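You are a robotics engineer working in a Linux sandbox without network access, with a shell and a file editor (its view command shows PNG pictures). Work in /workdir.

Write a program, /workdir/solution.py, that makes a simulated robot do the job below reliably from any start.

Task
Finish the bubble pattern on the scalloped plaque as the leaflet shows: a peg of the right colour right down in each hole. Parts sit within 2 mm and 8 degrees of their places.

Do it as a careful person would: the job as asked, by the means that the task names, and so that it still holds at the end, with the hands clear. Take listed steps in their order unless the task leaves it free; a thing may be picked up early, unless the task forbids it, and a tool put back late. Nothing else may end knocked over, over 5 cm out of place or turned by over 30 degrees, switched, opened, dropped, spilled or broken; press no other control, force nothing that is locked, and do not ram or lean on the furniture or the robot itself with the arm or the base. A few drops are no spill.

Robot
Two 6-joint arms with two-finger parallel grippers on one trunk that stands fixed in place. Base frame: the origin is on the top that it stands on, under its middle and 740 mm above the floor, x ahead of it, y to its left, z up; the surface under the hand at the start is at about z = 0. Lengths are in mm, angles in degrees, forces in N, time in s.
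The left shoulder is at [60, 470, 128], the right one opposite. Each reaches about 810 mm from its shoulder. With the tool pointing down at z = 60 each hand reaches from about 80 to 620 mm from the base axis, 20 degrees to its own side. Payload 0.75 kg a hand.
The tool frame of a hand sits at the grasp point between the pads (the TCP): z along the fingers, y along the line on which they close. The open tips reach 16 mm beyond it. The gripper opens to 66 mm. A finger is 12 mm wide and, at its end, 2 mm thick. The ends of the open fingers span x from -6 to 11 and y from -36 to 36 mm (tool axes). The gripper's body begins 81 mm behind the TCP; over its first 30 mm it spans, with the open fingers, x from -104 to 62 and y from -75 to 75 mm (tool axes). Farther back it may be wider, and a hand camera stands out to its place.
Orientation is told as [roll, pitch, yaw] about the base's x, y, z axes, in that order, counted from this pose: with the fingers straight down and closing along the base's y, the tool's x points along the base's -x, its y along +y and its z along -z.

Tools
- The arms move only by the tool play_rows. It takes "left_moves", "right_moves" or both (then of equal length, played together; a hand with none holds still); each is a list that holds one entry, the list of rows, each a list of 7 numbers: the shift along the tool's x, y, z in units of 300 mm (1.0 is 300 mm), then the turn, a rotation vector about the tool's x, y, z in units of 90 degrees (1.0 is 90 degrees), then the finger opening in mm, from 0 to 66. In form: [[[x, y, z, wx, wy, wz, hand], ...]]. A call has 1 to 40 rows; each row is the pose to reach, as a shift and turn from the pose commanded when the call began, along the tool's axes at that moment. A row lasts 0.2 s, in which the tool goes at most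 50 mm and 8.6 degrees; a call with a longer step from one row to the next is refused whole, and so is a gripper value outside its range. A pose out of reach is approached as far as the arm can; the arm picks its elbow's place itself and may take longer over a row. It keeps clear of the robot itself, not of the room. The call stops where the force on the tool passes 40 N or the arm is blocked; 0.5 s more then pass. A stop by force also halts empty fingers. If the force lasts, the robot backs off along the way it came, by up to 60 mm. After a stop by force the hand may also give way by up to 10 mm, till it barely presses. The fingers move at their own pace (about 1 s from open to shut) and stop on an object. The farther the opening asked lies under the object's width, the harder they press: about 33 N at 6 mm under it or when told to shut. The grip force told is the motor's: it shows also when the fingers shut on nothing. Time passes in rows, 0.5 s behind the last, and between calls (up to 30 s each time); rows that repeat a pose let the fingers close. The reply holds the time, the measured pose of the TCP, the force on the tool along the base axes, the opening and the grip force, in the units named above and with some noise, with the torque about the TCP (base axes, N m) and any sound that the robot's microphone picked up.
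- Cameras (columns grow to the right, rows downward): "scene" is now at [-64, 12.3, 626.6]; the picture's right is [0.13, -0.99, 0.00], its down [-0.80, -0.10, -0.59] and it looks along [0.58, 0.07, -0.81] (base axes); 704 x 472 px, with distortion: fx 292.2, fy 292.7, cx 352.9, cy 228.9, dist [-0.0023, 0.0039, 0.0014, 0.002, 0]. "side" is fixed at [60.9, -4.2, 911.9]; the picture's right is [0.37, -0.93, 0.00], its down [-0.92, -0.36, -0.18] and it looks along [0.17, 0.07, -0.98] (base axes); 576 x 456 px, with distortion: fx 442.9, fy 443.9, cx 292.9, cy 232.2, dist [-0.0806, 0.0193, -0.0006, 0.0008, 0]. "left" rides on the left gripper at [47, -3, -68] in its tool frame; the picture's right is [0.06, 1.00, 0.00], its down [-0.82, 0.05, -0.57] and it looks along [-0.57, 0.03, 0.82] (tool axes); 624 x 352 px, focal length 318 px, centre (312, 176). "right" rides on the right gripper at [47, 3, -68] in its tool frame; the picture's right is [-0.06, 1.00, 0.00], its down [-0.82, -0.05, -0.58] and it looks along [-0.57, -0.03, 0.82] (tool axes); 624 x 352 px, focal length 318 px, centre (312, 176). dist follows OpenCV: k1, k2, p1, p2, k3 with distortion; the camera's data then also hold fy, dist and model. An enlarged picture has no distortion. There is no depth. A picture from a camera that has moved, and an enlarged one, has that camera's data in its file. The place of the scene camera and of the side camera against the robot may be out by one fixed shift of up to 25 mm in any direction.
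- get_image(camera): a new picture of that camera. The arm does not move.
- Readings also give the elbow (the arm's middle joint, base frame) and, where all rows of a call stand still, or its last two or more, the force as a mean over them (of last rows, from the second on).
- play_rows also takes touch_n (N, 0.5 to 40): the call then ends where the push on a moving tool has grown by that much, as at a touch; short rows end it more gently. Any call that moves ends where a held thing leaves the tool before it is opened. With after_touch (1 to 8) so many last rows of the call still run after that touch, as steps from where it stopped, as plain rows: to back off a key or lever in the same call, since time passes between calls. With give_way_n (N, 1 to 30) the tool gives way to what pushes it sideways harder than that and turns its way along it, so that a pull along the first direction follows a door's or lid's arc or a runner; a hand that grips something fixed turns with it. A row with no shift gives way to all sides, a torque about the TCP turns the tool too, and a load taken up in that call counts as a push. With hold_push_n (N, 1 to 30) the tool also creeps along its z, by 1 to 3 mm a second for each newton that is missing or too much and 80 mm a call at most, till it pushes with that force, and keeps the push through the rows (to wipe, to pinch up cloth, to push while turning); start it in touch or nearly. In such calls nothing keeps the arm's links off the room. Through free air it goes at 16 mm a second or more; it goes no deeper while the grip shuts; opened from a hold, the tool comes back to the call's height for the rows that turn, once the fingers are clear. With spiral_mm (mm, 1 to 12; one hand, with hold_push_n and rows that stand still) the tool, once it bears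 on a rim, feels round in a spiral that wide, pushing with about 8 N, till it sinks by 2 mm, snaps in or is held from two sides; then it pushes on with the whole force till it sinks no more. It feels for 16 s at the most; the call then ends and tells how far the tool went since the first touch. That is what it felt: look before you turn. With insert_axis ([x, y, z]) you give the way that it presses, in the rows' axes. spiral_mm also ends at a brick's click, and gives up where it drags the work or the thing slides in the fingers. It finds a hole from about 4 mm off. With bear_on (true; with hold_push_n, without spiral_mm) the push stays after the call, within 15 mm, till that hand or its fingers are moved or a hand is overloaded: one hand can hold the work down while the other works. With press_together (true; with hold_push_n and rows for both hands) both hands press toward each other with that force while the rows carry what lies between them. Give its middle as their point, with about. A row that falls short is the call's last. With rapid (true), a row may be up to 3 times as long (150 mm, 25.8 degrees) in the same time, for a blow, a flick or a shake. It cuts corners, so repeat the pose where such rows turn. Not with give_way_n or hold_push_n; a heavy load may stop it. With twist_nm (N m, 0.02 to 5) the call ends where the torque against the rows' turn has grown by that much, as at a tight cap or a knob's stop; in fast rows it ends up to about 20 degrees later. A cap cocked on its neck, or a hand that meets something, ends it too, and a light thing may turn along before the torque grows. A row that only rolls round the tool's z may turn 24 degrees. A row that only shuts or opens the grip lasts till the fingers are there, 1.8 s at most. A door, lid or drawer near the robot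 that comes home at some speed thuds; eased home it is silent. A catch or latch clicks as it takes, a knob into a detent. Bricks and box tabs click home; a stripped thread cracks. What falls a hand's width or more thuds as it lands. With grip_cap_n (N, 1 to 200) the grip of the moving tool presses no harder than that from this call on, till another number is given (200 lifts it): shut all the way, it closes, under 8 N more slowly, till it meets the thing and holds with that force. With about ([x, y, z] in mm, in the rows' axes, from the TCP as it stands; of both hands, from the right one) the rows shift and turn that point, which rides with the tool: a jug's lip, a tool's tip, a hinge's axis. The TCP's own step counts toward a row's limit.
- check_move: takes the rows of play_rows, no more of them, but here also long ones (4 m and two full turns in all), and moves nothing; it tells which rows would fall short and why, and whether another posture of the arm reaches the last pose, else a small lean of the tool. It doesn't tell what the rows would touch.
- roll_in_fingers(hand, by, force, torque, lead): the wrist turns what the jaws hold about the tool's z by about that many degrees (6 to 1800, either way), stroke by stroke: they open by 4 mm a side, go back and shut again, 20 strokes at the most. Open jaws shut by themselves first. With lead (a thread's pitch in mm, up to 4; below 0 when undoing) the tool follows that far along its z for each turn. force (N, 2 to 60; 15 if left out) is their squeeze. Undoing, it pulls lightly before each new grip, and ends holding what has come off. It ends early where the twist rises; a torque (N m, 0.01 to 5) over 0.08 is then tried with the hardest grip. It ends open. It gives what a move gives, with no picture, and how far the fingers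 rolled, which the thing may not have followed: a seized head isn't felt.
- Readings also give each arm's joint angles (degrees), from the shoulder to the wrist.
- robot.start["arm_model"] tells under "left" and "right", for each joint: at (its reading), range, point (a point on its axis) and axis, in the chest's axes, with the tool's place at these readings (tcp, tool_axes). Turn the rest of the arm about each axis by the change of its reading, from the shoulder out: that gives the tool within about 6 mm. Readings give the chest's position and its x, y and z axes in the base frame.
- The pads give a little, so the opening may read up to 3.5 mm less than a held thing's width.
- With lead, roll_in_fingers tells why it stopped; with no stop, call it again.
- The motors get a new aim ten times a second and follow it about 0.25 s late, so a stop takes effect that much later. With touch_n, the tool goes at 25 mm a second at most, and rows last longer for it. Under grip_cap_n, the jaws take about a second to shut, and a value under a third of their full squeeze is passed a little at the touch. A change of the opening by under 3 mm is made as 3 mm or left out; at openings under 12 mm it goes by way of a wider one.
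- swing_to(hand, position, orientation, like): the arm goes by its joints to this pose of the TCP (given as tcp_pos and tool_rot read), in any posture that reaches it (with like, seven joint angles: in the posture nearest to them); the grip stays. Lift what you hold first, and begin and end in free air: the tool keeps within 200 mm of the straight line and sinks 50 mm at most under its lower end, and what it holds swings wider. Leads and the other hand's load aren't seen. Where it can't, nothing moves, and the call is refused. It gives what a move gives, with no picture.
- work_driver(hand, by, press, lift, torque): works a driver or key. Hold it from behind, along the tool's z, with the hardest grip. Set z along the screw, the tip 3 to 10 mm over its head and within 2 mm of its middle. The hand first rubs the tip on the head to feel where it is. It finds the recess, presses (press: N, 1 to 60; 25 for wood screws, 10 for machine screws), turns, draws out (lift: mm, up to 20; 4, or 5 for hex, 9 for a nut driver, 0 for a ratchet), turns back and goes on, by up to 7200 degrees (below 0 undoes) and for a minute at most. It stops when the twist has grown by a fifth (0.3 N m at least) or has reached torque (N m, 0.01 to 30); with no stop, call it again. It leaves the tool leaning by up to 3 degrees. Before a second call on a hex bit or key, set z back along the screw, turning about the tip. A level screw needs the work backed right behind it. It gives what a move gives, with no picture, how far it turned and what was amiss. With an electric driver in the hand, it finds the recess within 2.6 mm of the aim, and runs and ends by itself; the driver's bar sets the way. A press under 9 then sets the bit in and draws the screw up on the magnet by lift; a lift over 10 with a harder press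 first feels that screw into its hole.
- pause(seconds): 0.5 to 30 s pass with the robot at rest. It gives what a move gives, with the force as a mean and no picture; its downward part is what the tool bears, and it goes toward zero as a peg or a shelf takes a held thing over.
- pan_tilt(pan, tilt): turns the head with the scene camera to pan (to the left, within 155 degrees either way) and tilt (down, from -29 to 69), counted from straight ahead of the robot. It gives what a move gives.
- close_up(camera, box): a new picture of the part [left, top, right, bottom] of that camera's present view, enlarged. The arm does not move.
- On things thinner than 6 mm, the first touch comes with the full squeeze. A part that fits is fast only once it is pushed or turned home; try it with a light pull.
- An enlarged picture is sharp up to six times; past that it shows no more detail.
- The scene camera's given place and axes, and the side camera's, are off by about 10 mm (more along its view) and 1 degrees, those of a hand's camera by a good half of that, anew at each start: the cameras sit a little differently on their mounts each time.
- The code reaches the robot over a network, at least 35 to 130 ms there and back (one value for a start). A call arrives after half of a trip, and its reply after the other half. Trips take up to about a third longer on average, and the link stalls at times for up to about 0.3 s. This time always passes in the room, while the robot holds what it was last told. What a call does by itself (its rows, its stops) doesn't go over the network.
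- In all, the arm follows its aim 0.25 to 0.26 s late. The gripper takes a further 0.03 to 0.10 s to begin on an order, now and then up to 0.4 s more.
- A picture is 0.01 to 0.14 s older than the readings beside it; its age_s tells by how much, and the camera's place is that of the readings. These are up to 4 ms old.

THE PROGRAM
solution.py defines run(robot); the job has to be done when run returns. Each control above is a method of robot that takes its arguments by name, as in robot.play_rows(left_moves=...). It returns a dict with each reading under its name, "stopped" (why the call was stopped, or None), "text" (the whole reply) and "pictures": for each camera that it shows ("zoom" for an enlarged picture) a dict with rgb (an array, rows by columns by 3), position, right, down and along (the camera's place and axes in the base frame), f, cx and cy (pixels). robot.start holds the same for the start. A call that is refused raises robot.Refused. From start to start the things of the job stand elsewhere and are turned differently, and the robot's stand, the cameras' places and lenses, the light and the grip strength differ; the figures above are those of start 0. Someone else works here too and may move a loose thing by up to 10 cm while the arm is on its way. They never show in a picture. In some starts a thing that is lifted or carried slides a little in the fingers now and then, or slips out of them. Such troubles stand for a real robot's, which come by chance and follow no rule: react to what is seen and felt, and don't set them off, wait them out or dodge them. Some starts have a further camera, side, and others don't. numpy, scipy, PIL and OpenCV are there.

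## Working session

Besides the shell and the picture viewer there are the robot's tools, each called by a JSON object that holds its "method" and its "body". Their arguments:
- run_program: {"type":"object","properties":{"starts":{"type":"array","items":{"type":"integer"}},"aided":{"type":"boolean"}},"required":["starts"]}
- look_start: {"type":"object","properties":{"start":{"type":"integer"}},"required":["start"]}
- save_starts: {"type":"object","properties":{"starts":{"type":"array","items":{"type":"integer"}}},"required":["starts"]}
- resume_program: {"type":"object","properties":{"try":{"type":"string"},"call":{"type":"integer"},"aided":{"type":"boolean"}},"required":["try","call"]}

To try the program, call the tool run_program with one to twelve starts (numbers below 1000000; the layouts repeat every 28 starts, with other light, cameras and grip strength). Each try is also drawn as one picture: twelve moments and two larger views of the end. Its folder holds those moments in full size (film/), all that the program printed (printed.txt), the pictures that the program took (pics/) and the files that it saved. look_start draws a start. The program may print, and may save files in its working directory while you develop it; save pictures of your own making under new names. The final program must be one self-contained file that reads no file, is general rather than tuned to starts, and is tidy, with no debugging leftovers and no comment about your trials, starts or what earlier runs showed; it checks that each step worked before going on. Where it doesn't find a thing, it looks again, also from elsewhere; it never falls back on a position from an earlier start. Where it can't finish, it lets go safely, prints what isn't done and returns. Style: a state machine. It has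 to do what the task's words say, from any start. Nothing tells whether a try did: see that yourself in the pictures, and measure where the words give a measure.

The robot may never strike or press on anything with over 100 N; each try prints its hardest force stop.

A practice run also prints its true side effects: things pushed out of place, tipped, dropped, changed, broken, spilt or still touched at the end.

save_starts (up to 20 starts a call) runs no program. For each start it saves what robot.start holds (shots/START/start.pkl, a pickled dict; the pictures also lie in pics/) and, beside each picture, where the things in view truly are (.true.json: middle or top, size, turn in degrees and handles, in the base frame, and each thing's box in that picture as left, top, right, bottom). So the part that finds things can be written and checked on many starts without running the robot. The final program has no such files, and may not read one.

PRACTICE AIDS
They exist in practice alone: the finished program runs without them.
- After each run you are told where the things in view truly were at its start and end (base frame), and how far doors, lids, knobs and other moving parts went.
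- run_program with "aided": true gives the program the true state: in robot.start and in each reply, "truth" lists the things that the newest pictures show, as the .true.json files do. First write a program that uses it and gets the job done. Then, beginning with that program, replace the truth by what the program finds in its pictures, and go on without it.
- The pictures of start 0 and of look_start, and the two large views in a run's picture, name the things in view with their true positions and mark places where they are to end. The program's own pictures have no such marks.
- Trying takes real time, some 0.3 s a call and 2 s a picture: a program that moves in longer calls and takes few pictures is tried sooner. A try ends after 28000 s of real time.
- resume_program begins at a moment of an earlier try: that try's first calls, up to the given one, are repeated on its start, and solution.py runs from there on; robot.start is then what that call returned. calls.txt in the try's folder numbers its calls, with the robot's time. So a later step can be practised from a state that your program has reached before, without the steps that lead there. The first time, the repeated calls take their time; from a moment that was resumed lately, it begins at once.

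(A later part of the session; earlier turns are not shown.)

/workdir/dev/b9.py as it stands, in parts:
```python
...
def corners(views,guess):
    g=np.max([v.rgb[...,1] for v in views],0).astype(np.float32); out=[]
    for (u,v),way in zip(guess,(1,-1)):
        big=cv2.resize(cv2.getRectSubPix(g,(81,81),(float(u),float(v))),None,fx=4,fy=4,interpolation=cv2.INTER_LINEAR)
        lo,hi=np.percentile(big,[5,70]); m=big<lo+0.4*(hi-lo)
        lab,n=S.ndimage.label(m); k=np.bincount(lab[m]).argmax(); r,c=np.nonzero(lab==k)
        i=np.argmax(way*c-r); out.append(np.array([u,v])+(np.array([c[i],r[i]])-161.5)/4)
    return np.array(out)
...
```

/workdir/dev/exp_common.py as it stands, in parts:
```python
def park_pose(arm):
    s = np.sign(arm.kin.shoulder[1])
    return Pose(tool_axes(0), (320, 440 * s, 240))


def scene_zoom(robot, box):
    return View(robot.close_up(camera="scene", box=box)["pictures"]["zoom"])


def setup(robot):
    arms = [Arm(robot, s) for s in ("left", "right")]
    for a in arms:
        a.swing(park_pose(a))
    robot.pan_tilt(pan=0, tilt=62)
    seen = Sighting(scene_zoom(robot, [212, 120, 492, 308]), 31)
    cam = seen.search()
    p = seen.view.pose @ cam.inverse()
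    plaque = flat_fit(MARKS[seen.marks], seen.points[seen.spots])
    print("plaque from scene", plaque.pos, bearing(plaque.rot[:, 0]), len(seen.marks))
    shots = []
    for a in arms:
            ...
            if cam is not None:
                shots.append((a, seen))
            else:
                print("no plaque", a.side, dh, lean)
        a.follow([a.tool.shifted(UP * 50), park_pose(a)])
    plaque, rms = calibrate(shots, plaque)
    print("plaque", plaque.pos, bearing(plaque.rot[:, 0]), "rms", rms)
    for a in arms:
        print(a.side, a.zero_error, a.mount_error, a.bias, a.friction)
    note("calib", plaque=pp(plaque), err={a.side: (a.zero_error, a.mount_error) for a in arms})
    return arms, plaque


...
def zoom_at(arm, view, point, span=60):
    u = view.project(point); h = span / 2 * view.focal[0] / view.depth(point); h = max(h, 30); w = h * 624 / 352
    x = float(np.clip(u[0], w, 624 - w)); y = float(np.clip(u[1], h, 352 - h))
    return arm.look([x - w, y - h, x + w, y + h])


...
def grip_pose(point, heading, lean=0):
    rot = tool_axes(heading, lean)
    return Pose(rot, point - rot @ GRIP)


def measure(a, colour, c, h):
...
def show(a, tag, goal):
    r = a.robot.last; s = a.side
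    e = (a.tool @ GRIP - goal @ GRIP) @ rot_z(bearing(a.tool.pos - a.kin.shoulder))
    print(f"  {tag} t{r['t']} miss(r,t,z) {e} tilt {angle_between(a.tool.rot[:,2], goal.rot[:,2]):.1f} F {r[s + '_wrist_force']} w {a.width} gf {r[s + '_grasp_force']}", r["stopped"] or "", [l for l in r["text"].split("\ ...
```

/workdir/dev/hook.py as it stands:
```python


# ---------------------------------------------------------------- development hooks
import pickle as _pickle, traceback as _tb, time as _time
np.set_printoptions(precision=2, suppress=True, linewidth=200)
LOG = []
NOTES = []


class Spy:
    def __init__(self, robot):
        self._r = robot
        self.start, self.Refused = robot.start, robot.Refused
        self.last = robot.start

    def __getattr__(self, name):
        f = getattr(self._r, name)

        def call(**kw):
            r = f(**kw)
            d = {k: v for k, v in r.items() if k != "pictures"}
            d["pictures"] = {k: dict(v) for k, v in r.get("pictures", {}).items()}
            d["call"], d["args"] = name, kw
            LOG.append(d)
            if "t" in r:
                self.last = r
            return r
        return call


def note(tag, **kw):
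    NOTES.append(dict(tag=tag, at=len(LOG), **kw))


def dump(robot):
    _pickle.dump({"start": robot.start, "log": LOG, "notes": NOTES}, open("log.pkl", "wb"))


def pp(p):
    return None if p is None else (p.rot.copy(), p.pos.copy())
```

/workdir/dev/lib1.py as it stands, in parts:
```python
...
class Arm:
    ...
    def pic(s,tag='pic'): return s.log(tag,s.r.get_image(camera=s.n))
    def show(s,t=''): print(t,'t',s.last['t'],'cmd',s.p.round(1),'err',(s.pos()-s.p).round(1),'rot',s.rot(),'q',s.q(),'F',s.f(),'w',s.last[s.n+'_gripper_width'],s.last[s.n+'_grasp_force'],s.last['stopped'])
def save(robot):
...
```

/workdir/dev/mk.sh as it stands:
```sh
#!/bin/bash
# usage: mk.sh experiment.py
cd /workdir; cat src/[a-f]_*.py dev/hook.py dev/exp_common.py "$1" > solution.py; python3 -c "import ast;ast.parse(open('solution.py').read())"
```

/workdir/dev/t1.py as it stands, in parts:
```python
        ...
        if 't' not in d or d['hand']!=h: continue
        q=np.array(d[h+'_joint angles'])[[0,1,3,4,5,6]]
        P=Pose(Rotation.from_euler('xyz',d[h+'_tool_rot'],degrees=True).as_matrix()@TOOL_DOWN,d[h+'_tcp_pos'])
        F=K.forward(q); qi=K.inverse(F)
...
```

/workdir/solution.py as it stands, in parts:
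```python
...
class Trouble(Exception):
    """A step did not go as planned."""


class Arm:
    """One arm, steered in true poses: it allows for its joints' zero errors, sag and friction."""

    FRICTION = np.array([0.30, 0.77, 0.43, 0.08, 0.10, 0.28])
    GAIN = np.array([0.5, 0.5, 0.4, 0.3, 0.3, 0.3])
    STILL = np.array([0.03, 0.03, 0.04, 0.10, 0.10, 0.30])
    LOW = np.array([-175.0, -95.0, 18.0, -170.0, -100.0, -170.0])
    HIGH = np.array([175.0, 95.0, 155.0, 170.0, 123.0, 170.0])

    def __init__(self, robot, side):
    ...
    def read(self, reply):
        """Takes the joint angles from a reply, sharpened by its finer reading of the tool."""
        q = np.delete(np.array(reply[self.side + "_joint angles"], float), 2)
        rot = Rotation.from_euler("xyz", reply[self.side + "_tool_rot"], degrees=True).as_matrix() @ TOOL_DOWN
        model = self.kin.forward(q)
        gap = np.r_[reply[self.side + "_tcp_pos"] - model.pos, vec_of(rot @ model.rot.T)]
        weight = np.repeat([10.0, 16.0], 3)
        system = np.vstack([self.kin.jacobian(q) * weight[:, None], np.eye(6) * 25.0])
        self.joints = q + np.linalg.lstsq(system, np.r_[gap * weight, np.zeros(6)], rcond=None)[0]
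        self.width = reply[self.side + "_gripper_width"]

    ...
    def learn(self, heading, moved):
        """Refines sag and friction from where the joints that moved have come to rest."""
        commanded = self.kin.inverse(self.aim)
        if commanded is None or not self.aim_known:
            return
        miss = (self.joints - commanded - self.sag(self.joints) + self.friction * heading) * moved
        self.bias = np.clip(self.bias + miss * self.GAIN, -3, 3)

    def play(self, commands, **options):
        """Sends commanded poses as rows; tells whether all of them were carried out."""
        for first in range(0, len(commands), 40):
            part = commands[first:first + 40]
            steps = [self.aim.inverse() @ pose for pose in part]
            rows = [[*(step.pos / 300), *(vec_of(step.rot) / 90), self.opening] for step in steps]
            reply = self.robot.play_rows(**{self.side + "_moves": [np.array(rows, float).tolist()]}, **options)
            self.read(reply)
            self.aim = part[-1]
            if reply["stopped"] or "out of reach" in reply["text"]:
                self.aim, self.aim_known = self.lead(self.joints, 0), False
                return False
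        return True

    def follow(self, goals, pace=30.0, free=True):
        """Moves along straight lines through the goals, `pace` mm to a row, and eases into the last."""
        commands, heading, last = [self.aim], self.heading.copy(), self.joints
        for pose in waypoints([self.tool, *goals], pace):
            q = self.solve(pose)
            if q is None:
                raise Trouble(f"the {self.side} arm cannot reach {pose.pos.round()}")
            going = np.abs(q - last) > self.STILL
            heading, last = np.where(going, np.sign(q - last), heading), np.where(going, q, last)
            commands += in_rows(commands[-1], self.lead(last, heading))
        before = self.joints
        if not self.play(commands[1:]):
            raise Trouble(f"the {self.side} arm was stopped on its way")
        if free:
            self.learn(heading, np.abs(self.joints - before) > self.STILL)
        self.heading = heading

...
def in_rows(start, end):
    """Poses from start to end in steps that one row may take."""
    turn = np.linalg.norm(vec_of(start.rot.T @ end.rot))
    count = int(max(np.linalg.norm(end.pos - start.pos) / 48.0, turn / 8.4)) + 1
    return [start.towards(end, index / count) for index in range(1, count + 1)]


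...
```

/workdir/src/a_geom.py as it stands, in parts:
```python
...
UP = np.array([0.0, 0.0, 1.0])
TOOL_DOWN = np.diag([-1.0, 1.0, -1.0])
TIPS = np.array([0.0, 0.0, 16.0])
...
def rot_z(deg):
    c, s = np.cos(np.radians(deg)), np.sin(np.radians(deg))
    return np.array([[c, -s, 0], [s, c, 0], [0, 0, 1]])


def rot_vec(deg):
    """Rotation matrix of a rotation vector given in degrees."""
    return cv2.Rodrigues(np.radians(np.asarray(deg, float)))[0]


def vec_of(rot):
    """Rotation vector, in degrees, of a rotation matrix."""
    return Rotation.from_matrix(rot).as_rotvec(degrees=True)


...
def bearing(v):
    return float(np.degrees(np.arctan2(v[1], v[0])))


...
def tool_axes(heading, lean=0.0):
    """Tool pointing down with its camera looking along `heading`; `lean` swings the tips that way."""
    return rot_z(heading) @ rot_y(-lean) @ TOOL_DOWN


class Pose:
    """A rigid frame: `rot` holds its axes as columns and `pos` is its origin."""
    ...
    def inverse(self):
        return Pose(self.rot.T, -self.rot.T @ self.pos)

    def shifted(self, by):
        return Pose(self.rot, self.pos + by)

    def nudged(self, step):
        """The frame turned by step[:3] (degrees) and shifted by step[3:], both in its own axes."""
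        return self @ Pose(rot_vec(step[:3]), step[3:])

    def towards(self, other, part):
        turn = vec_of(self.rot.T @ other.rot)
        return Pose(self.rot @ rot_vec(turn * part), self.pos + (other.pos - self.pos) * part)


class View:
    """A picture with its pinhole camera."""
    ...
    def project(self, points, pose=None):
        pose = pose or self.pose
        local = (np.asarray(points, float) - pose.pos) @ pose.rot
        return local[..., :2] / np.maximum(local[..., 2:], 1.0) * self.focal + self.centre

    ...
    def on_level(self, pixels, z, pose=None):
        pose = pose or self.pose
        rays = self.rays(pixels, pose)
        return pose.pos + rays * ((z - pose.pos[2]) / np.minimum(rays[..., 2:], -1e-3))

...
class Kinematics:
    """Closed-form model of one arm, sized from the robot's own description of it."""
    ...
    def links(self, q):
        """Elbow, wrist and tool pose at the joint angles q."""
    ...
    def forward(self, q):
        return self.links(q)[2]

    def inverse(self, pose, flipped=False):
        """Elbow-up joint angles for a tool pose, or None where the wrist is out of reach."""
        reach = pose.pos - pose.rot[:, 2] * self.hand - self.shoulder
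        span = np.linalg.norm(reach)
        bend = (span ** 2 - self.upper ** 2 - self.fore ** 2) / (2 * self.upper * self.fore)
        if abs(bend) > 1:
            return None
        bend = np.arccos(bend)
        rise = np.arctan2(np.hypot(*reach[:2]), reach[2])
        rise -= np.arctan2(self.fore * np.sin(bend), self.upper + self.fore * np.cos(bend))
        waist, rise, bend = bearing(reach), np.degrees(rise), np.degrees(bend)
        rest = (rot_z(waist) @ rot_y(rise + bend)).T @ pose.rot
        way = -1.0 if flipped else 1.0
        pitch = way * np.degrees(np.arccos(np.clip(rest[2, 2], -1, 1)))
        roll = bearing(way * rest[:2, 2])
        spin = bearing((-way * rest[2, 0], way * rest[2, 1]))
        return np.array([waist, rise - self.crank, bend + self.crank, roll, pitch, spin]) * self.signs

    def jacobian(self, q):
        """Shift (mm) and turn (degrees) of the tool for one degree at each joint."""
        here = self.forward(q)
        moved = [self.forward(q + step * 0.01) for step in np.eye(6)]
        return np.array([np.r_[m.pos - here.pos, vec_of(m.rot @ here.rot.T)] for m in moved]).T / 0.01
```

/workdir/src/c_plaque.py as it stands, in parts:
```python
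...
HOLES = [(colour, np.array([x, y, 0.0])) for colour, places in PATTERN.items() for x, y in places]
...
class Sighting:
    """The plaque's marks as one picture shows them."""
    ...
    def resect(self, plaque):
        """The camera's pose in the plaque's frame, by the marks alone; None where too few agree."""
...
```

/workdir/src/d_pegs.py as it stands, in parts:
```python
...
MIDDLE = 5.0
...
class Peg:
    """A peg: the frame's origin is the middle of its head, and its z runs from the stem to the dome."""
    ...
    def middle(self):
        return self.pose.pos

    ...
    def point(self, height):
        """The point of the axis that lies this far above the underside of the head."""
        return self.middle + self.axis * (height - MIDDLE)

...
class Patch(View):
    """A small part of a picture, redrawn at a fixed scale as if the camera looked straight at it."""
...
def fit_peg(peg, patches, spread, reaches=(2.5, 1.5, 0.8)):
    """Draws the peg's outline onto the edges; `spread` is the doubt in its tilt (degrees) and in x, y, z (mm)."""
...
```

View /workdir/dev/m.png

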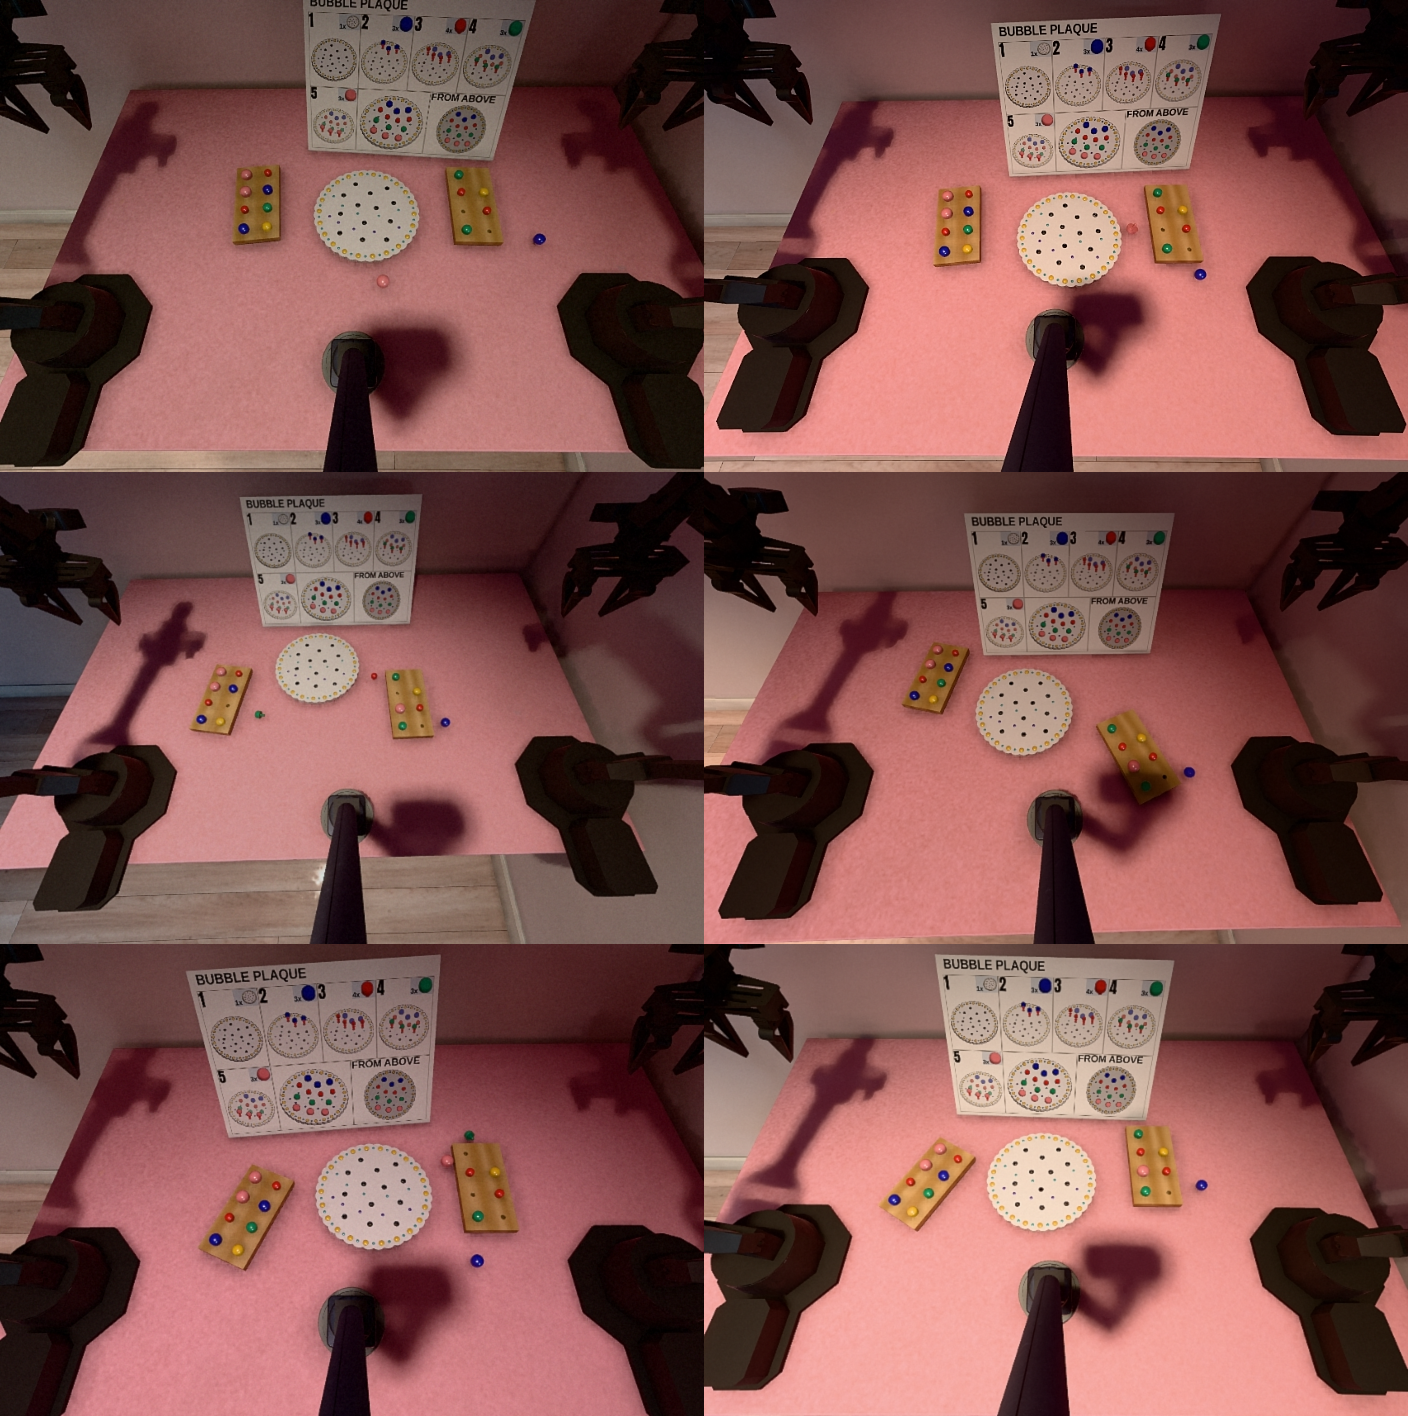

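```bash
cd /workdir; cp src/b_arm.py dev/b_arm_old.py; cat > src/b_arm.py <<'E'


# ---------------------------------------------------------------- arms

class Trouble(Exception):
    """A step did not go as planned."""


class Arm:
    """One arm, steered in true poses: it allows for its joints' zero errors, sag and friction."""

    STILL = np.array([0.03, 0.03, 0.04, 0.10, 0.10, 0.30])
    LOW = np.array([-175.0, -60.0, 18.0, -150.0, 14.0, -172.0])
    HIGH = np.array([175.0, 95.0, 155.0, 150.0, 123.0, 172.0])
    BEHIND = 45.0

    def __init__(self, robot, side):
        self.robot, self.side = robot, side
        self.kin = Kinematics(robot.start, side)
        self.outward = float(np.sign(self.kin.shoulder[1]))
        self.low = np.maximum(self.LOW, self.kin.limits[:, 0] + 3)
        self.high = np.minimum(self.HIGH, self.kin.limits[:, 1] - 3)
        self.zero_error, self.mount_error = np.zeros(6), np.zeros(6)
        self.bias, self.drag, self.heading = np.zeros(6), np.zeros(6), np.zeros(6)
        self.opening = 66.0
        self.read(robot.start)
        self.aim, self.aim_known = self.kin.forward(self.joints), False

    def read(self, reply):
        """Takes the joint angles from a reply, sharpened by its finer reading of the tool."""
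        q = np.delete(np.array(reply[self.side + "_joint angles"], float), 2)
        rot = Rotation.from_euler("xyz", reply[self.side + "_tool_rot"], degrees=True).as_matrix() @ TOOL_DOWN
        model = self.kin.forward(q)
        gap = np.r_[reply[self.side + "_tcp_pos"] - model.pos, vec_of(rot @ model.rot.T)]
        weight = np.repeat([10.0, 16.0], 3)
        system = np.vstack([self.kin.jacobian(q) * weight[:, None], np.eye(6) * 25.0])
        self.joints = q + np.linalg.lstsq(system, np.r_[gap * weight, np.zeros(6)], rcond=None)[0]
        self.width = reply[self.side + "_gripper_width"]

    def pose_at(self, q):
        return self.kin.forward(q + self.zero_error)

    @property
    def tool(self):
        return self.pose_at(self.joints)

    def radial(self, point):
        """The bearing of a point from this arm's shoulder."""
        return bearing(point - self.kin.shoulder)

    def solve(self, pose):
        """Joint readings at which the tool truly has this pose and the elbow stays over the table, or None."""
        q = self.kin.inverse(pose)
        if q is None:
            return None
        q = q - self.zero_error
        behind = self.kin.upper * np.sin(np.radians(-q[1])) * np.sin(np.radians(q[0]))
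        return q if (q > self.low).all() and (q < self.high).all() and behind < self.BEHIND else None

    def joints_for(self, pose):
        q = self.solve(pose)
        if q is None:
            raise Trouble(f"the {self.side} arm cannot reach {pose.pos.round()}")
        return q

    def lag(self, q, heading):
        """How far past their command the joints come to rest at q when they arrive going the given ways."""
        elbow, wrist, tool = self.kin.links(q)
        middles = np.array([self.kin.shoulder + elbow, elbow + wrist, wrist + tool.pos]) / 2
        load = np.linalg.norm((middles - self.kin.shoulder)[:, :2], axis=1).sum() / 400 - 2
        sag = np.array([0, 1.1 + 0.545 * load, 0.5, 0, 0, 0]) + self.bias
        friction = np.array([0.23, 0.7 + 0.245 * load, 0.45, 0.05, 0.1, 0.2]) + self.drag
        return sag - friction * heading

    def lead(self, q, heading):
        return self.kin.forward(q - self.lag(q, heading))

    def learn(self, heading, moved):
        """Refines sag and friction from where the joints that moved have come to rest."""
        commanded = self.kin.inverse(self.aim)
        if commanded is not None and self.aim_known:
            miss = 0.22 * np.clip(self.joints - commanded - self.lag(self.joints, heading), -1, 1) * moved
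            self.bias, self.drag = np.clip(self.bias + miss, -3, 3), np.clip(self.drag - miss * heading, -0.6, 1)

    def play(self, commands, **options):
        """Sends commanded poses as rows; tells whether all of them were carried out."""
        for first in range(0, len(commands), 40):
            part = commands[first:first + 40]
            steps = [self.aim.inverse() @ pose for pose in part]
            rows = [[*(step.pos / 300), *(vec_of(step.rot) / 90), self.opening] for step in steps]
            reply = self.robot.play_rows(**{self.side + "_moves": [np.array(rows, float).tolist()]}, **options)
            self.read(reply)
            self.aim = part[-1]
            if reply["stopped"] or "out of reach" in reply["text"]:
                self.aim, self.aim_known = self.kin.forward(self.joints), False
                return False
        return True

    def stride(self, start, end):
        """Length of a move between two postures, roughly in mm."""
        a, b = self.pose_at(start), self.pose_at(end)
        return max(np.linalg.norm(b @ TIPS - a @ TIPS), 3 * np.abs(end - start).max())

    def waypoints(self, corners, pace):
        """Postures between the corners, at most `pace` apart and ever closer toward the end."""
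        lengths = [self.stride(a, b) for a, b in zip(corners, corners[1:])]
        for index, (start, end, length) in enumerate(zip(corners, corners[1:], lengths)):
            done, beyond = 0.0, sum(lengths[index + 1:])
            while (done := done + min(pace, 0.45 * (length - done + beyond) + 0.8)) < length:
                yield start + (end - start) * done / length
            yield end

    def follow(self, postures, pace=25.0, free=True):
        """Moves evenly through the postures, `pace` mm to a row; `free` says that nothing will be touched."""
        commands, heading, last, before = [self.aim], self.heading.copy(), self.joints, self.joints
        for q in self.waypoints([self.joints, *postures], pace):
            going = np.abs(q - last) > self.STILL
            heading, last = np.where(going, np.sign(q - last), heading), np.where(going, q, last)
            commands += in_rows(commands[-1], self.lead(last, heading))
        if not self.play(commands[1:]):
            raise Trouble(f"the {self.side} arm was stopped on its way")
        if free:
            self.learn(heading, np.abs(self.joints - before) > 2 * self.STILL)
        self.heading = heading

    def move(self, *poses, **options):
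        self.follow([self.joints_for(pose) for pose in poses], **options)

    def swing(self, q):
        """Goes to a posture in free air by the joints, which also makes the commanded pose known."""
        self.heading = np.sign(q - self.joints)
        aim = self.lead(q, self.heading)
        angles = Rotation.from_matrix(aim.rot @ TOOL_DOWN).as_euler("xyz", degrees=True)
        reply = self.robot.swing_to(hand=self.side, position=aim.pos.tolist(), orientation=angles.tolist(),
                                    like=np.insert(q, 2, 0.0).tolist())
        self.read(reply)
        self.aim, self.aim_known = aim, not reply["stopped"]
        if reply["stopped"]:
            self.aim = self.kin.forward(self.joints)
            raise Trouble(f"the {self.side} arm was stopped on its way")

    def grip(self, opening, rows=2):
        self.opening = float(opening)
        self.play([self.aim] * rows)

    def funnel(self, goal, point, distance, back=UP):
        """The goal drawn back along `back`, on a slant along which no joint stands still or reverses."""
        across = rot_z(self.radial(point))[:, 1]
        turn = rot_vec(-0.25 * distance * across)
        return Pose(turn @ goal.rot, point + turn @ (goal.pos - point) + distance * (back + 0.2 * self.outward * across))

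    def camera_pose(self, view, zero_error, mount_error):
        slip = self.kin.forward(view.joints + zero_error) @ self.kin.forward(view.joints).inverse()
        return (slip @ view.told).nudged(mount_error)

    def look(self, box=None):
        if box is None:
            view = View(self.robot.get_image(camera=self.side)["pictures"][self.side])
        else:
            view = View(self.robot.close_up(camera=self.side, box=box)["pictures"]["zoom"])
        view.joints = self.joints
        view.pose = self.camera_pose(view, self.zero_error, self.mount_error)
        return view


def in_rows(start, end):
    """Poses from start to end in steps that one row may take."""
    turn = np.linalg.norm(vec_of(start.rot.T @ end.rot))
    count = int(max(np.linalg.norm(end.pos - start.pos) / 48.0, turn / 8.4)) + 1
    return [start.towards(end, index / count) for index in range(1, count + 1)]
E
sed -i 's/a\.swing(park_pose(a))/a.swing(a.solve(park_pose(a)))/; s/a\.follow(\[\(.*\)\])/a.move(\1)/; s/a.bias, a.friction/a.bias, a.drag/' dev/exp_common.py; grep -n "move(" dev/exp_common.py
cat > dev/e6.py <<'E'


def truth_near(robot, p):
    T = [t for t in robot.get_image(camera="side" if "side" in robot.start["pictures"] else "scene")["truth"] if "peg" in t["name"] or "scall" in t["name"]]
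    return [(t['name'][:4], t['centre'], t['tilt'], t['yaw']) for t in T if np.linalg.norm(np.array(t['centre']) - p) < 100]


def experiment(robot):
    (L, R), plaque = setup(robot)
    T = robot.get_image(camera="scene")["truth"]
    a = L
    todo = [t for t in T if "peg" in t["name"] and t["centre"][1] > 0 and "yell" not in t["name"]]
    offs = [(0, 0), (2.5, 0), (0, 2.5), (-3.5, 0), (0, -3.5), (1.5, 1.5)]
    for k, (t, off) in enumerate(zip(todo, offs)):
        colour = t["name"].split()[0]; hole = [2, 6, 9, 12, 5, 8][k]
        c = np.array(t['centre'], float); h = bearing(c - a.kin.shoulder)
        a.grip(66)
        peg, P2 = measure(a, colour, c, h)
        level = 10 + MIDDLE if peg.middle[2] < 19 else 18 + MIDDLE
        peg = fit_peg(Peg.at(colour, P2.on_level(P2.project(peg.middle), level)), [P2], (0.01, 3, 3, 0.01), (1.2, 0.8))
        g = grip_pose(peg.point(4), h); pt = peg.point(4)
        a.opening = 2 * peg.radius + 12
        a.move(a.funnel(g, pt, 20)); a.move(a.funnel(g, pt, 8)); a.move(g); show(a, "at", g)
        a.grip(2 * peg.radius - 8, 5)
        held = a.tool.inverse() @ peg.pose
        a.move(g.shifted(UP * 13), g.shifted(UP * 45), pace=8, free=False)
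        target = plaque @ HOLES[hole][1]; h = bearing(target - a.kin.shoulder)
        def at(dz, target):
            rot = tool_axes(h); return Pose(rot, target + UP * (dz + MIDDLE + 10) - rot @ held.pos)
        a.move(a.funnel(at(0, target), target, 40), a.funnel(at(0, target), target, 20))
        v = a.look(); s_ = Sighting(v); cam = s_.resect(plaque); note("hover", pose=pp(v.pose))
        guess = Peg(colour, a.tool @ held)
        z = zoom_at(a, v, guess.middle); seen = fit_peg(guess, [Patch(z, guess.middle)], (0.01, 3, 3, 0.01)); free = fit_peg(guess, [Patch(z, guess.middle)], (0.01, 3, 3, 3))
        print("  held", held.pos, a.tool.inverse() @ seen.middle, a.tool.inverse() @ free.middle)
        held = a.tool.inverse() @ seen.pose
        new = v.pose @ cam.inverse() @ HOLES[hole][1]; print("  plaque shift", new - target, len(s_.marks))
        target = new + rot_z(h) @ [*off, 0]
        a.move(a.funnel(at(0, target), target, 8)); a.move(a.funnel(at(0, target), target, 2)); show(a, "2", a.funnel(at(0, target), target, 2))
        a.move(at(0, target), at(-5, target), free=False); show(a, f"-5 off{off}", at(-5, target))
        if (a.tool @ held.pos - target)[2] - MIDDLE - 10 > -2.5:
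            t0 = robot.last["t"]
            ok = a.play([a.aim] * 2, hold_push_n=6, spiral_mm=5); show(a, "spiral", at(-10, new)); print("   ", round(robot.last["t"] - t0, 1), [l for l in robot.last["text"].split("\n") if not l.startswith(("left_", "right_", "t:", "chest", "head"))])
            a.aim_known = False
        else:
            a.move(at(-10.5, target), free=False); show(a, "down", at(-10, new))
        a.grip(2 * peg.radius + 8, 4); show(a, "open", at(-10, new))
        a.move(a.tool.shifted(UP * 45), pace=10, free=False)
        if not a.aim_known: a.swing(a.solve(a.tool.shifted(UP * 15)))
    a.move(park_pose(a))
    print(plaque.pos, [(plaque @ HOLES[h][1]).round() for h in [2, 6, 9, 12, 5, 8]])
    print(truth_near(robot, plaque.pos))
E
dev/mk.sh dev/e6.py
```

```text
30:            a.move(goal)
37:        a.move(a.tool.shifted(UP * 50), park_pose(a))
71:    a.move(a.tool.shifted(UP * max(0, 80 - a.tool.pos[2])), Pose(tool_axes(h), f - ahead * 70 + UP * 80))
77:    a.move(grip_pose(peg.middle + UP * 24, h))
```

{"method": "run_program", "body": {"starts": [5], "aided": true}}

```text
start 5: the program ran to its end; ended at 70 s after 38 calls; force stops 0; side effects: none; picture: runs/016_start5/film.png
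truly, at the start (base frame, mm): scalloped plaque middle [218.0, 19.0, 9.0], turned -82.0 degrees; blue bubble peg middle [166.0, 296.0, 20.0], turned -121.0 degrees; blue bubble peg middle [205.0, -295.0, 12.0], turned -174.0 degrees; blue bubble peg middle [218.0, 211.0, 20.0], turned -121.0 degrees; red bubble peg middle [204.0, 273.0, 19.0], turned -121.0 degrees; red bubble peg middle [276.0, -181.0, 19.0], turned -90.0 degrees; red bubble peg middle [256.0, 188.0, 19.0], turned -121.0 degrees; red bubble peg middle [231.0, -227.0, 19.0], turned -90.0 degrees; green bubble peg middle [181.0, 234.0, 20.0], turned -121.0 degrees; green bubble peg middle [188.0, -181.0, 20.0], turned -90.0 degrees; green bubble peg middle [320.0, -181.0, 20.0], turned -90.0 degrees; pink bubble peg middle [280.0, 228.0, 21.0], turned -121.0 degrees; pink bubble peg middle [232.0, -181.0, 21.0], turned -90.0 degrees; pink bubble peg middle [242.0, 250.0, 21.0], turned -121.0 degrees; plaque leaflet middle [471.0, 0.0, 133.0], turned -92.0 degrees; yellow bubble peg middle [275.0, -227.0, 20.0], turned -90.0 degrees
truly, at the end (base frame, mm): scalloped plaque middle [218.0, 19.0, 9.0], turned -82.0 degrees; blue bubble peg middle [166.0, 296.0, 20.0], turned -121.0 degrees; blue bubble peg middle [205.0, -295.0, 12.0], turned -174.0 degrees; blue bubble peg middle [218.0, 211.0, 20.0], turned -121.0 degrees; red bubble peg middle [204.0, 273.0, 19.0], turned -121.0 degrees; red bubble peg middle [276.0, -181.0, 19.0], turned -90.0 degrees; red bubble peg middle [256.0, 188.0, 19.0], turned -121.0 degrees; red bubble peg middle [231.0, -227.0, 19.0], turned -90.0 degrees; green bubble peg middle [181.0, 234.0, 20.0], turned -121.0 degrees; green bubble peg middle [188.0, -181.0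, 20.0], turned -90.0 degrees; green bubble peg middle [320.0, -181.0, 20.0], turned -90.0 degrees; pink bubble peg middle [280.0, 228.0, 21.0], turned -121.0 degrees; pink bubble peg middle [232.0, -181.0, 21.0], turned -90.0 degrees; pink bubble peg middle [242.0, 250.0, 21.0], turned -121.0 degrees; yellow bubble peg middle [275.0, -227.0, 20.0], turned -90.0 degrees; drop holder middle [211.0, 242.0, 9.0], turned -121.0 degrees
plaque from scene [230.3   31.02  15.  ] 6.699234675200748 35
skip right 0 -22
plaque [213.77  20.23  15.  ] 6.987695270278489 rms 0.26742222826287454
left [ 2.1   0.77 -0.19 -4.18 -0.61 -1.11] [  0.52   0.22   0.34  -2.8   -0.36 -12.1 ] [ 0.03 -0.05  0.08  0.01 -0.09 -0.02] [ 0.09 -0.04 -0.05  0.03  0.01  0.03]
right [ 1.08 -0.07  0.11 -1.62 -0.34 -0.02] [-0.2  -0.09 -0.1   3.08  0.38 -2.55] [ 0.01 -0.14  0.1  -0.04  0.07 -0.  ] [0.09 0.02 0.15 0.06 0.11 0.07]
Traceback (most recent call last):
  File "solution.py", line 818, in run
    experiment(robot)
    ~~~~~~~~~~^^^^^^^
  File "solution.py", line 875, in experiment
    peg, P2 = measure(a, colour, c, h)
              ~~~~~~~^^^^^^^^^^^^^^^^^
  File "solution.py", line 840, in measure
    a.move(a.tool.shifted(UP * max(0, 80 - a.tool.pos[2])), Pose(tool_axes(h), f - ahead * 70 + UP * 80))
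    ~~~~~~^^^^^^^^^^^^^^^^^^^^^^^^^^^^^^^^^^^^^^^^^^^^^^^^^^^^^^^^^^^^^^^^^^^^^^^^^^^^^^^^^^^^^^^^^^^^^^^
  File "solution.py", line 297, in move
    self.follow([self.joints_for(pose) for pose in poses], **options)
                 ~~~~~~~~~~~~~~~^^^^^^
  File "solution.py", line 233, in joints_for
    raise Trouble(f"the {self.side} arm cannot reach {pose.pos.round()}")
<run_path>.Trouble: the left arm cannot reach [130. 356.  80.]
```

```bash
cd /workdir; python3 - <<'E'
s=open('src/b_arm.py').read()
s=s.replace("    BEHIND = 45.0\n","    ELBOW_ROOM = {\"left\": 200.0, \"right\": 45.0}\n")
s=s.replace("behind < self.BEHIND else","behind < self.ELBOW_ROOM[self.side] else").replace("and the elbow stays over the table, or None","and the elbow is clear of the wall, or None")
open('src/b_arm.py','w').write(s)
E
sed -i 's/f - ahead \* 70 + UP \* 80/f - ahead * 40 + UP * 70/' dev/exp_common.py; dev/mk.sh dev/e6.py
```

```text
(no output)
```

{"method": "run_program", "body": {"starts": [5], "aided": true}}

```text
start 5: the program ran to its end; ended at 291 s after 170 calls; force stops 0; side effects: none; picture: runs/017_start5/film.png
truly, at the start (base frame, mm): scalloped plaque middle [218.0, 19.0, 9.0], turned -82.0 degrees; blue bubble peg middle [166.0, 296.0, 20.0], turned -121.0 degrees; blue bubble peg middle [205.0, -295.0, 12.0], turned -174.0 degrees; blue bubble peg middle [218.0, 211.0, 20.0], turned -121.0 degrees; red bubble peg middle [204.0, 273.0, 19.0], turned -121.0 degrees; red bubble peg middle [276.0, -181.0, 19.0], turned -90.0 degrees; red bubble peg middle [256.0, 188.0, 19.0], turned -121.0 degrees; red bubble peg middle [231.0, -227.0, 19.0], turned -90.0 degrees; green bubble peg middle [181.0, 234.0, 20.0], turned -121.0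 degrees; green bubble peg middle [188.0, -181.0, 20.0], turned -90.0 degrees; green bubble peg middle [320.0, -181.0, 20.0], turned -90.0 degrees; pink bubble peg middle [280.0, 228.0, 21.0], turned -121.0 degrees; pink bubble peg middle [232.0, -181.0, 21.0], turned -90.0 degrees; pink bubble peg middle [242.0, 250.0, 21.0], turned -121.0 degrees; plaque leaflet middle [471.0, 0.0, 133.0], turned -92.0 degrees; yellow bubble peg middle [275.0, -227.0, 20.0], turned -90.0 degrees
truly, at the end (base frame, mm): scalloped plaque middle [218.0, 19.0, 9.0], turned -82.0 degrees; blue bubble peg middle [283.0, 53.0, 17.0], turned -124.0 degrees; blue bubble peg middle [205.0, -295.0, 12.0], turned -174.0 degrees; blue bubble peg middle [251.0, 73.0, 17.0], turned -125.0 degrees; red bubble peg middle [206.0, 71.0, 16.0], turned -137.0 degrees; red bubble peg middle [276.0, -181.0, 19.0], turned -90.0 degrees; red bubble peg middle [162.0, 63.0, 16.0], turned -130.0 degrees; red bubble peg middle [231.0, -227.0, 19.0], turned -90.0 degrees; green bubble peg middle [240.0, 5.0, 27.0], turned 169.0 degrees; green bubble peg middle [188.0, -181.0, 20.0], turned -90.0 degrees; green bubble peg middle [320.0, -181.0, 20.0], turned -90.0 degrees; pink bubble peg middle [194.0, 19.0, 18.0], turned -148.0 degrees; pink bubble peg middle [232.0, -181.0, 21.0], turned -90.0 degrees; pink bubble peg middle [241.0, 251.0, 21.0], turned -121.0 degrees; yellow bubble peg middle [275.0, -227.0, 20.0], turned -90.0 degrees; drop holder middle [211.0, 243.0, 9.0], turned -121.0 degrees
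rst touch: [2.1, -6.3, -11.1]', 'stopped in row 2 (left hand): it sank and bears again, or is held from two sides; the commanded pose is now the measured one']
  open t204.4 miss(r,t,z) [ 4.07  0.5  -0.77] tilt 0.1 F [-0.6, 1.9, -0.9] w 23.8 gf 0.0  
green middle [178.65 235.35  21.78] agree 0.57 0.63
  at t219.2 miss(r,t,z) [ 0.12 -0.22  0.28] tilt 0.2 F [-2.6, 6.7, 0.5] w 31.0 gf 0.1  
  held [ 3.45  0.3  13.25] [ 2.91  0.1  13.3 ] [ 2.29  0.13 14.89]
  plaque shift [-0.51 -0.15  0.11] 16
  2 t230.0 miss(r,t,z) [-0.12  0.2   0.27] tilt 0.2 F [-4.1, 9.1, -0.2] w 17.5 gf 27.6  
  -5 off(0, -3.5) t231.4 miss(r,t,z) [-0.53  0.07  4.36] tilt 0.1 F [0.9, -1.1, 11.2] w 17.5 gf 27.9  
  spiral t248.2 miss(r,t,z) [ 4.84 -4.14  6.07] tilt 0.1 F [2.0, -4.1, 9.1] w 17.5 gf 28.3  
    16.8 ["left joints allow a turn about the tool's z of: [170.0, -170.0]", 'the left tool went since the first touch: [1.1, -5.2, -3.7]']
  open t249.9 miss(r,t,z) [ 3.18 -3.67  2.84] tilt 0.1 F [1.4, -1.5, 3.1] w 27.5 gf 0.1  
pink middle [277.05 229.33  23.1 ] agree 0.83 0.46
  at t264.5 miss(r,t,z) [-0.01 -0.12  0.69] tilt 0.2 F [-4.0, 5.5, 0.2] w 35.5 gf 0.0  
  held [ 3.53  0.7  13.33] [ 2.8  -0.25 13.39] [ 2.25 -0.24 14.71]
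  plaque shift [-0.78  0.06  0.46] 14
  2 t275.2 miss(r,t,z) [ 0.66 -0.4   0.68] tilt 0.2 F [-2.4, 8.3, 0.9] w 22.5 gf 27.5  
  -5 off(1.5, 1.5) t276.7 miss(r,t,z) [-0.28 -0.57  4.49] tilt 0.1 F [0.2, -0.8, 10.3] w 22.5 gf 27.4  
  spiral t280.5 miss(r,t,z) [ 0.68 -0.04  0.65] tilt 0.2 F [2.2, -3.1, 1.7] w 22.5 gf 27.7 stopped in row 2 (left hand): it sank and bears again, or is held from two sides; the commanded pose is now the measured one 
    3.8 ["left joints allow a turn about the tool's z of: [170.0, -170.0]", 'the left tool went since the first touch: [-0.9, 0.2, -8.9]', 'stopped in row 2 (left hand): it sank and bears again, or is held from two sides; the commanded pose is now the measured one']
  open t282.3 miss(r,t,z) [ 1.26 -0.03  0.7 ] tilt 0.3 F [1.4, -4.1, 0.5] w 31.5 gf 0.0  
[213.46  20.57  15.  ] [array([279.,  55.,  15.]), array([247.,  75.,  15.]), array([201.,  72.,  15.]), array([158.,  65.,  15.]), array([228.,  41.,  15.]), array([189.,  21.,  15.])]
[('scal', [218.0, 19.0, 9.0], 0, -82.0), ('blue', [283.0, 53.0, 17.0], 0, -124.0), ('blue', [251.0, 73.0, 17.0], 0, -125.0), ('red ', [206.0, 71.0, 16.0], 0, -137.0), ('red ', [162.0, 63.0, 16.0], 0, -130.0), ('gree', [240.0, 5.0, 27.0], 151, 169.0), ('pink', [194.0, 19.0, 18.0], 0, -148.0)]
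```

```bash
cd /workdir; cut -c1-220 runs/017_start5/printed.txt | head -40 | sed 's/left joints allow[^"]*//; s/stopped in row 2 (left hand)://g; s/; the commanded pose is now the measured one//g'
```

```text
plaque from scene [230.25  31.02  15.  ] 6.702173974178195 35
skip right 0 -22
plaque [213.46  20.57  15.  ] 7.082894350776895 rms 0.2916262567530948
left [ 2.09  0.66 -0.05 -4.1  -0.64 -1.08] [  0.54   0.25   0.33  -2.84  -0.28 -11.96] [ 0.04 -0.1   0.1  -0.02 -0.01  0.03] [ 0.06 -0.07 -0.05  0.07  0.    0.08]
right [ 1.1  -0.12  0.16 -1.57 -0.41 -0.12] [-0.09 -0.06 -0.1   2.93  0.65 -2.21] [ 0.02 -0.07  0.02 -0.01  0.06  0.01] [ 0.11 -0.01  0.03  0.04 -0.02  0.07]
blue middle [166.22 297.16  21.74] agree 0.75 0.58
  at t81.9 miss(r,t,z) [0.82 0.25 0.48] tilt 0.1 F [-3.2, 5.2, -0.1] w 32.9 gf 0.1  
  held [ 4.72 -0.02 13.6 ] [ 4.37 -0.23 13.63] [ 3.87 -0.21 14.73]
  plaque shift [-0.33 -1.13 -0.75] 10
  2 t93.1 miss(r,t,z) [-0.06  0.29  0.06] tilt 0.2 F [-5.1, 9.5, 0.2] w 19.3 gf 27.9  
  -5 off(0, 0) t94.5 miss(r,t,z) [ 0.51 -0.62  0.49] tilt 0.2 F [1.5, -1.3, 4.0] w 19.3 gf 28.5  
  down t95.8 miss(r,t,z) [-0.06 -0.65 -0.22] tilt 0.2 F [2.1, -2.1, 5.9] w 19.3 gf 28.1  
  open t97.4 miss(r,t,z) [-1.26 -0.4  -2.38] tilt 0.3 F [0.1, 2.0, 2.2] w 29.3 gf 0.0  
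blue middle [216.14 212.2   23.17] agree 0.69 0.7
  at t111.1 miss(r,t,z) [ 0.32 -0.59  0.35] tilt 0.0 F [-2.6, 5.8, 0.2] w 32.9 gf 0.1  
  held [ 3.42  0.67 13.49] [ 3.42  0.14 13.49] [ 3.87  0.04 12.62]
  plaque shift [-0.04 -0.49 -0.33] 15
  2 t121.1 miss(r,t,z) [-0.35  0.21  0.39] tilt 0.1 F [-3.8, 9.9, -0.8] w 19.4 gf 27.6  
  -5 off(2.5, 0) t122.5 miss(r,t,z) [-0.43  0.41  4.37] tilt 0.1 F [-1.7, 4.1, 9.0] w 19.4 gf 27.2  
  spiral t130.3 miss(r,t,z) [2.88 0.03 2.19] tilt 0.6 F [-0.8, 4.1, -1.2] w 19.4 gf 28.3  it sank and bears again, or is held from two sides 
    7.8 ["", 'the left tool went since the first touch: [-0.1, -0.8, -7.3]', ' it sank and bears again, or is held from two side
  open t131.9 miss(r,t,z) [1.98 0.03 2.14] tilt 0.3 F [-2.2, 3.2, 0.4] w 29.5 gf 0.1  
red middle [203.19 274.33  22.28] agree 0.7 0.68
  at t146.7 miss(r,t,z) [-0.13  0.59 -0.55] tilt 0.2 F [-3.4, 4.3, 1.3] w 27.5 gf 0.2  
  held [ 3.64  0.17 12.35] [ 4.11 -0.05 12.31] [ 4.7  -0.13 10.63]
  plaque shift [-0.13  0.03 -0.1 ] 22
  2 t157.5 miss(r,t,z) [ 1.12 -0.31  0.47] tilt 0.0 F [-3.3, 8.8, 0.6] w 14.8 gf 21.5  
  -5 off(0, 2.5) t158.9 miss(r,t,z) [ 0.41 -0.31  4.67] tilt 0.2 F [-0.6, 1.6, 8.8] w 14.8 gf 21.6  
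  spiral t162.8 miss(r,t,z) [0.21 0.66 0.23] tilt 0.1 F [-2.2, 4.0, 0.0] w 14.6 gf 21.2  it sank and bears again, or is held from two sides 
    3.9 ["", 'the left tool went since the first touch: [-1.3, -0.3, -9.3]', ' it sank and bears again, or is held from two side
  open t164.4 miss(r,t,z) [0.96 0.52 0.05] tilt 0.2 F [1.8, -3.7, 1.4] w 23.6 gf 0.0  
red middle [253.5  189.17  21.99] agree 0.68 0.69
  at t179.0 miss(r,t,z) [ 1.01 -0.19 -0.28] tilt 0.1 F [-3.1, 5.1, 0.9] w 28.1 gf 0.1  
  held [ 4.33  0.71 12.82] [ 4.53  0.04 12.8 ] [ 5.09 -0.04 11.53]
  plaque shift [-0.18  0.76  0.41] 18
  2 t189.2 miss(r,t,z) [ 0.83 -0.36 -0.07] tilt 0.1 F [-3.0, 9.2, -0.8] w 14.6 gf 17.7  
  -5 off(-3.5, 0) t190.6 miss(r,t,z) [ 1.32 -0.31  5.26] tilt 0.5 F [-0.5, 1.5, 11.1] w 14.6 gf 18.9  
  spiral t202.8 miss(r,t,z) [ 4.48  0.06 -0.7 ] tilt 0.2 F [1.4, -4.5, 3.2] w 14.8 gf 18.9  it sank and bears again, or is held from two sides 
    12.2 ["", 'the left tool went since the first touch: [2.1, -6.3, -11.1]', ' it sank and bears again, or is held from two sid
  open t204.4 miss(r,t,z) [ 4.07  0.5  -0.77] tilt 0.1 F [-0.6, 1.9, -0.9] w 23.8 gf 0.0  
```

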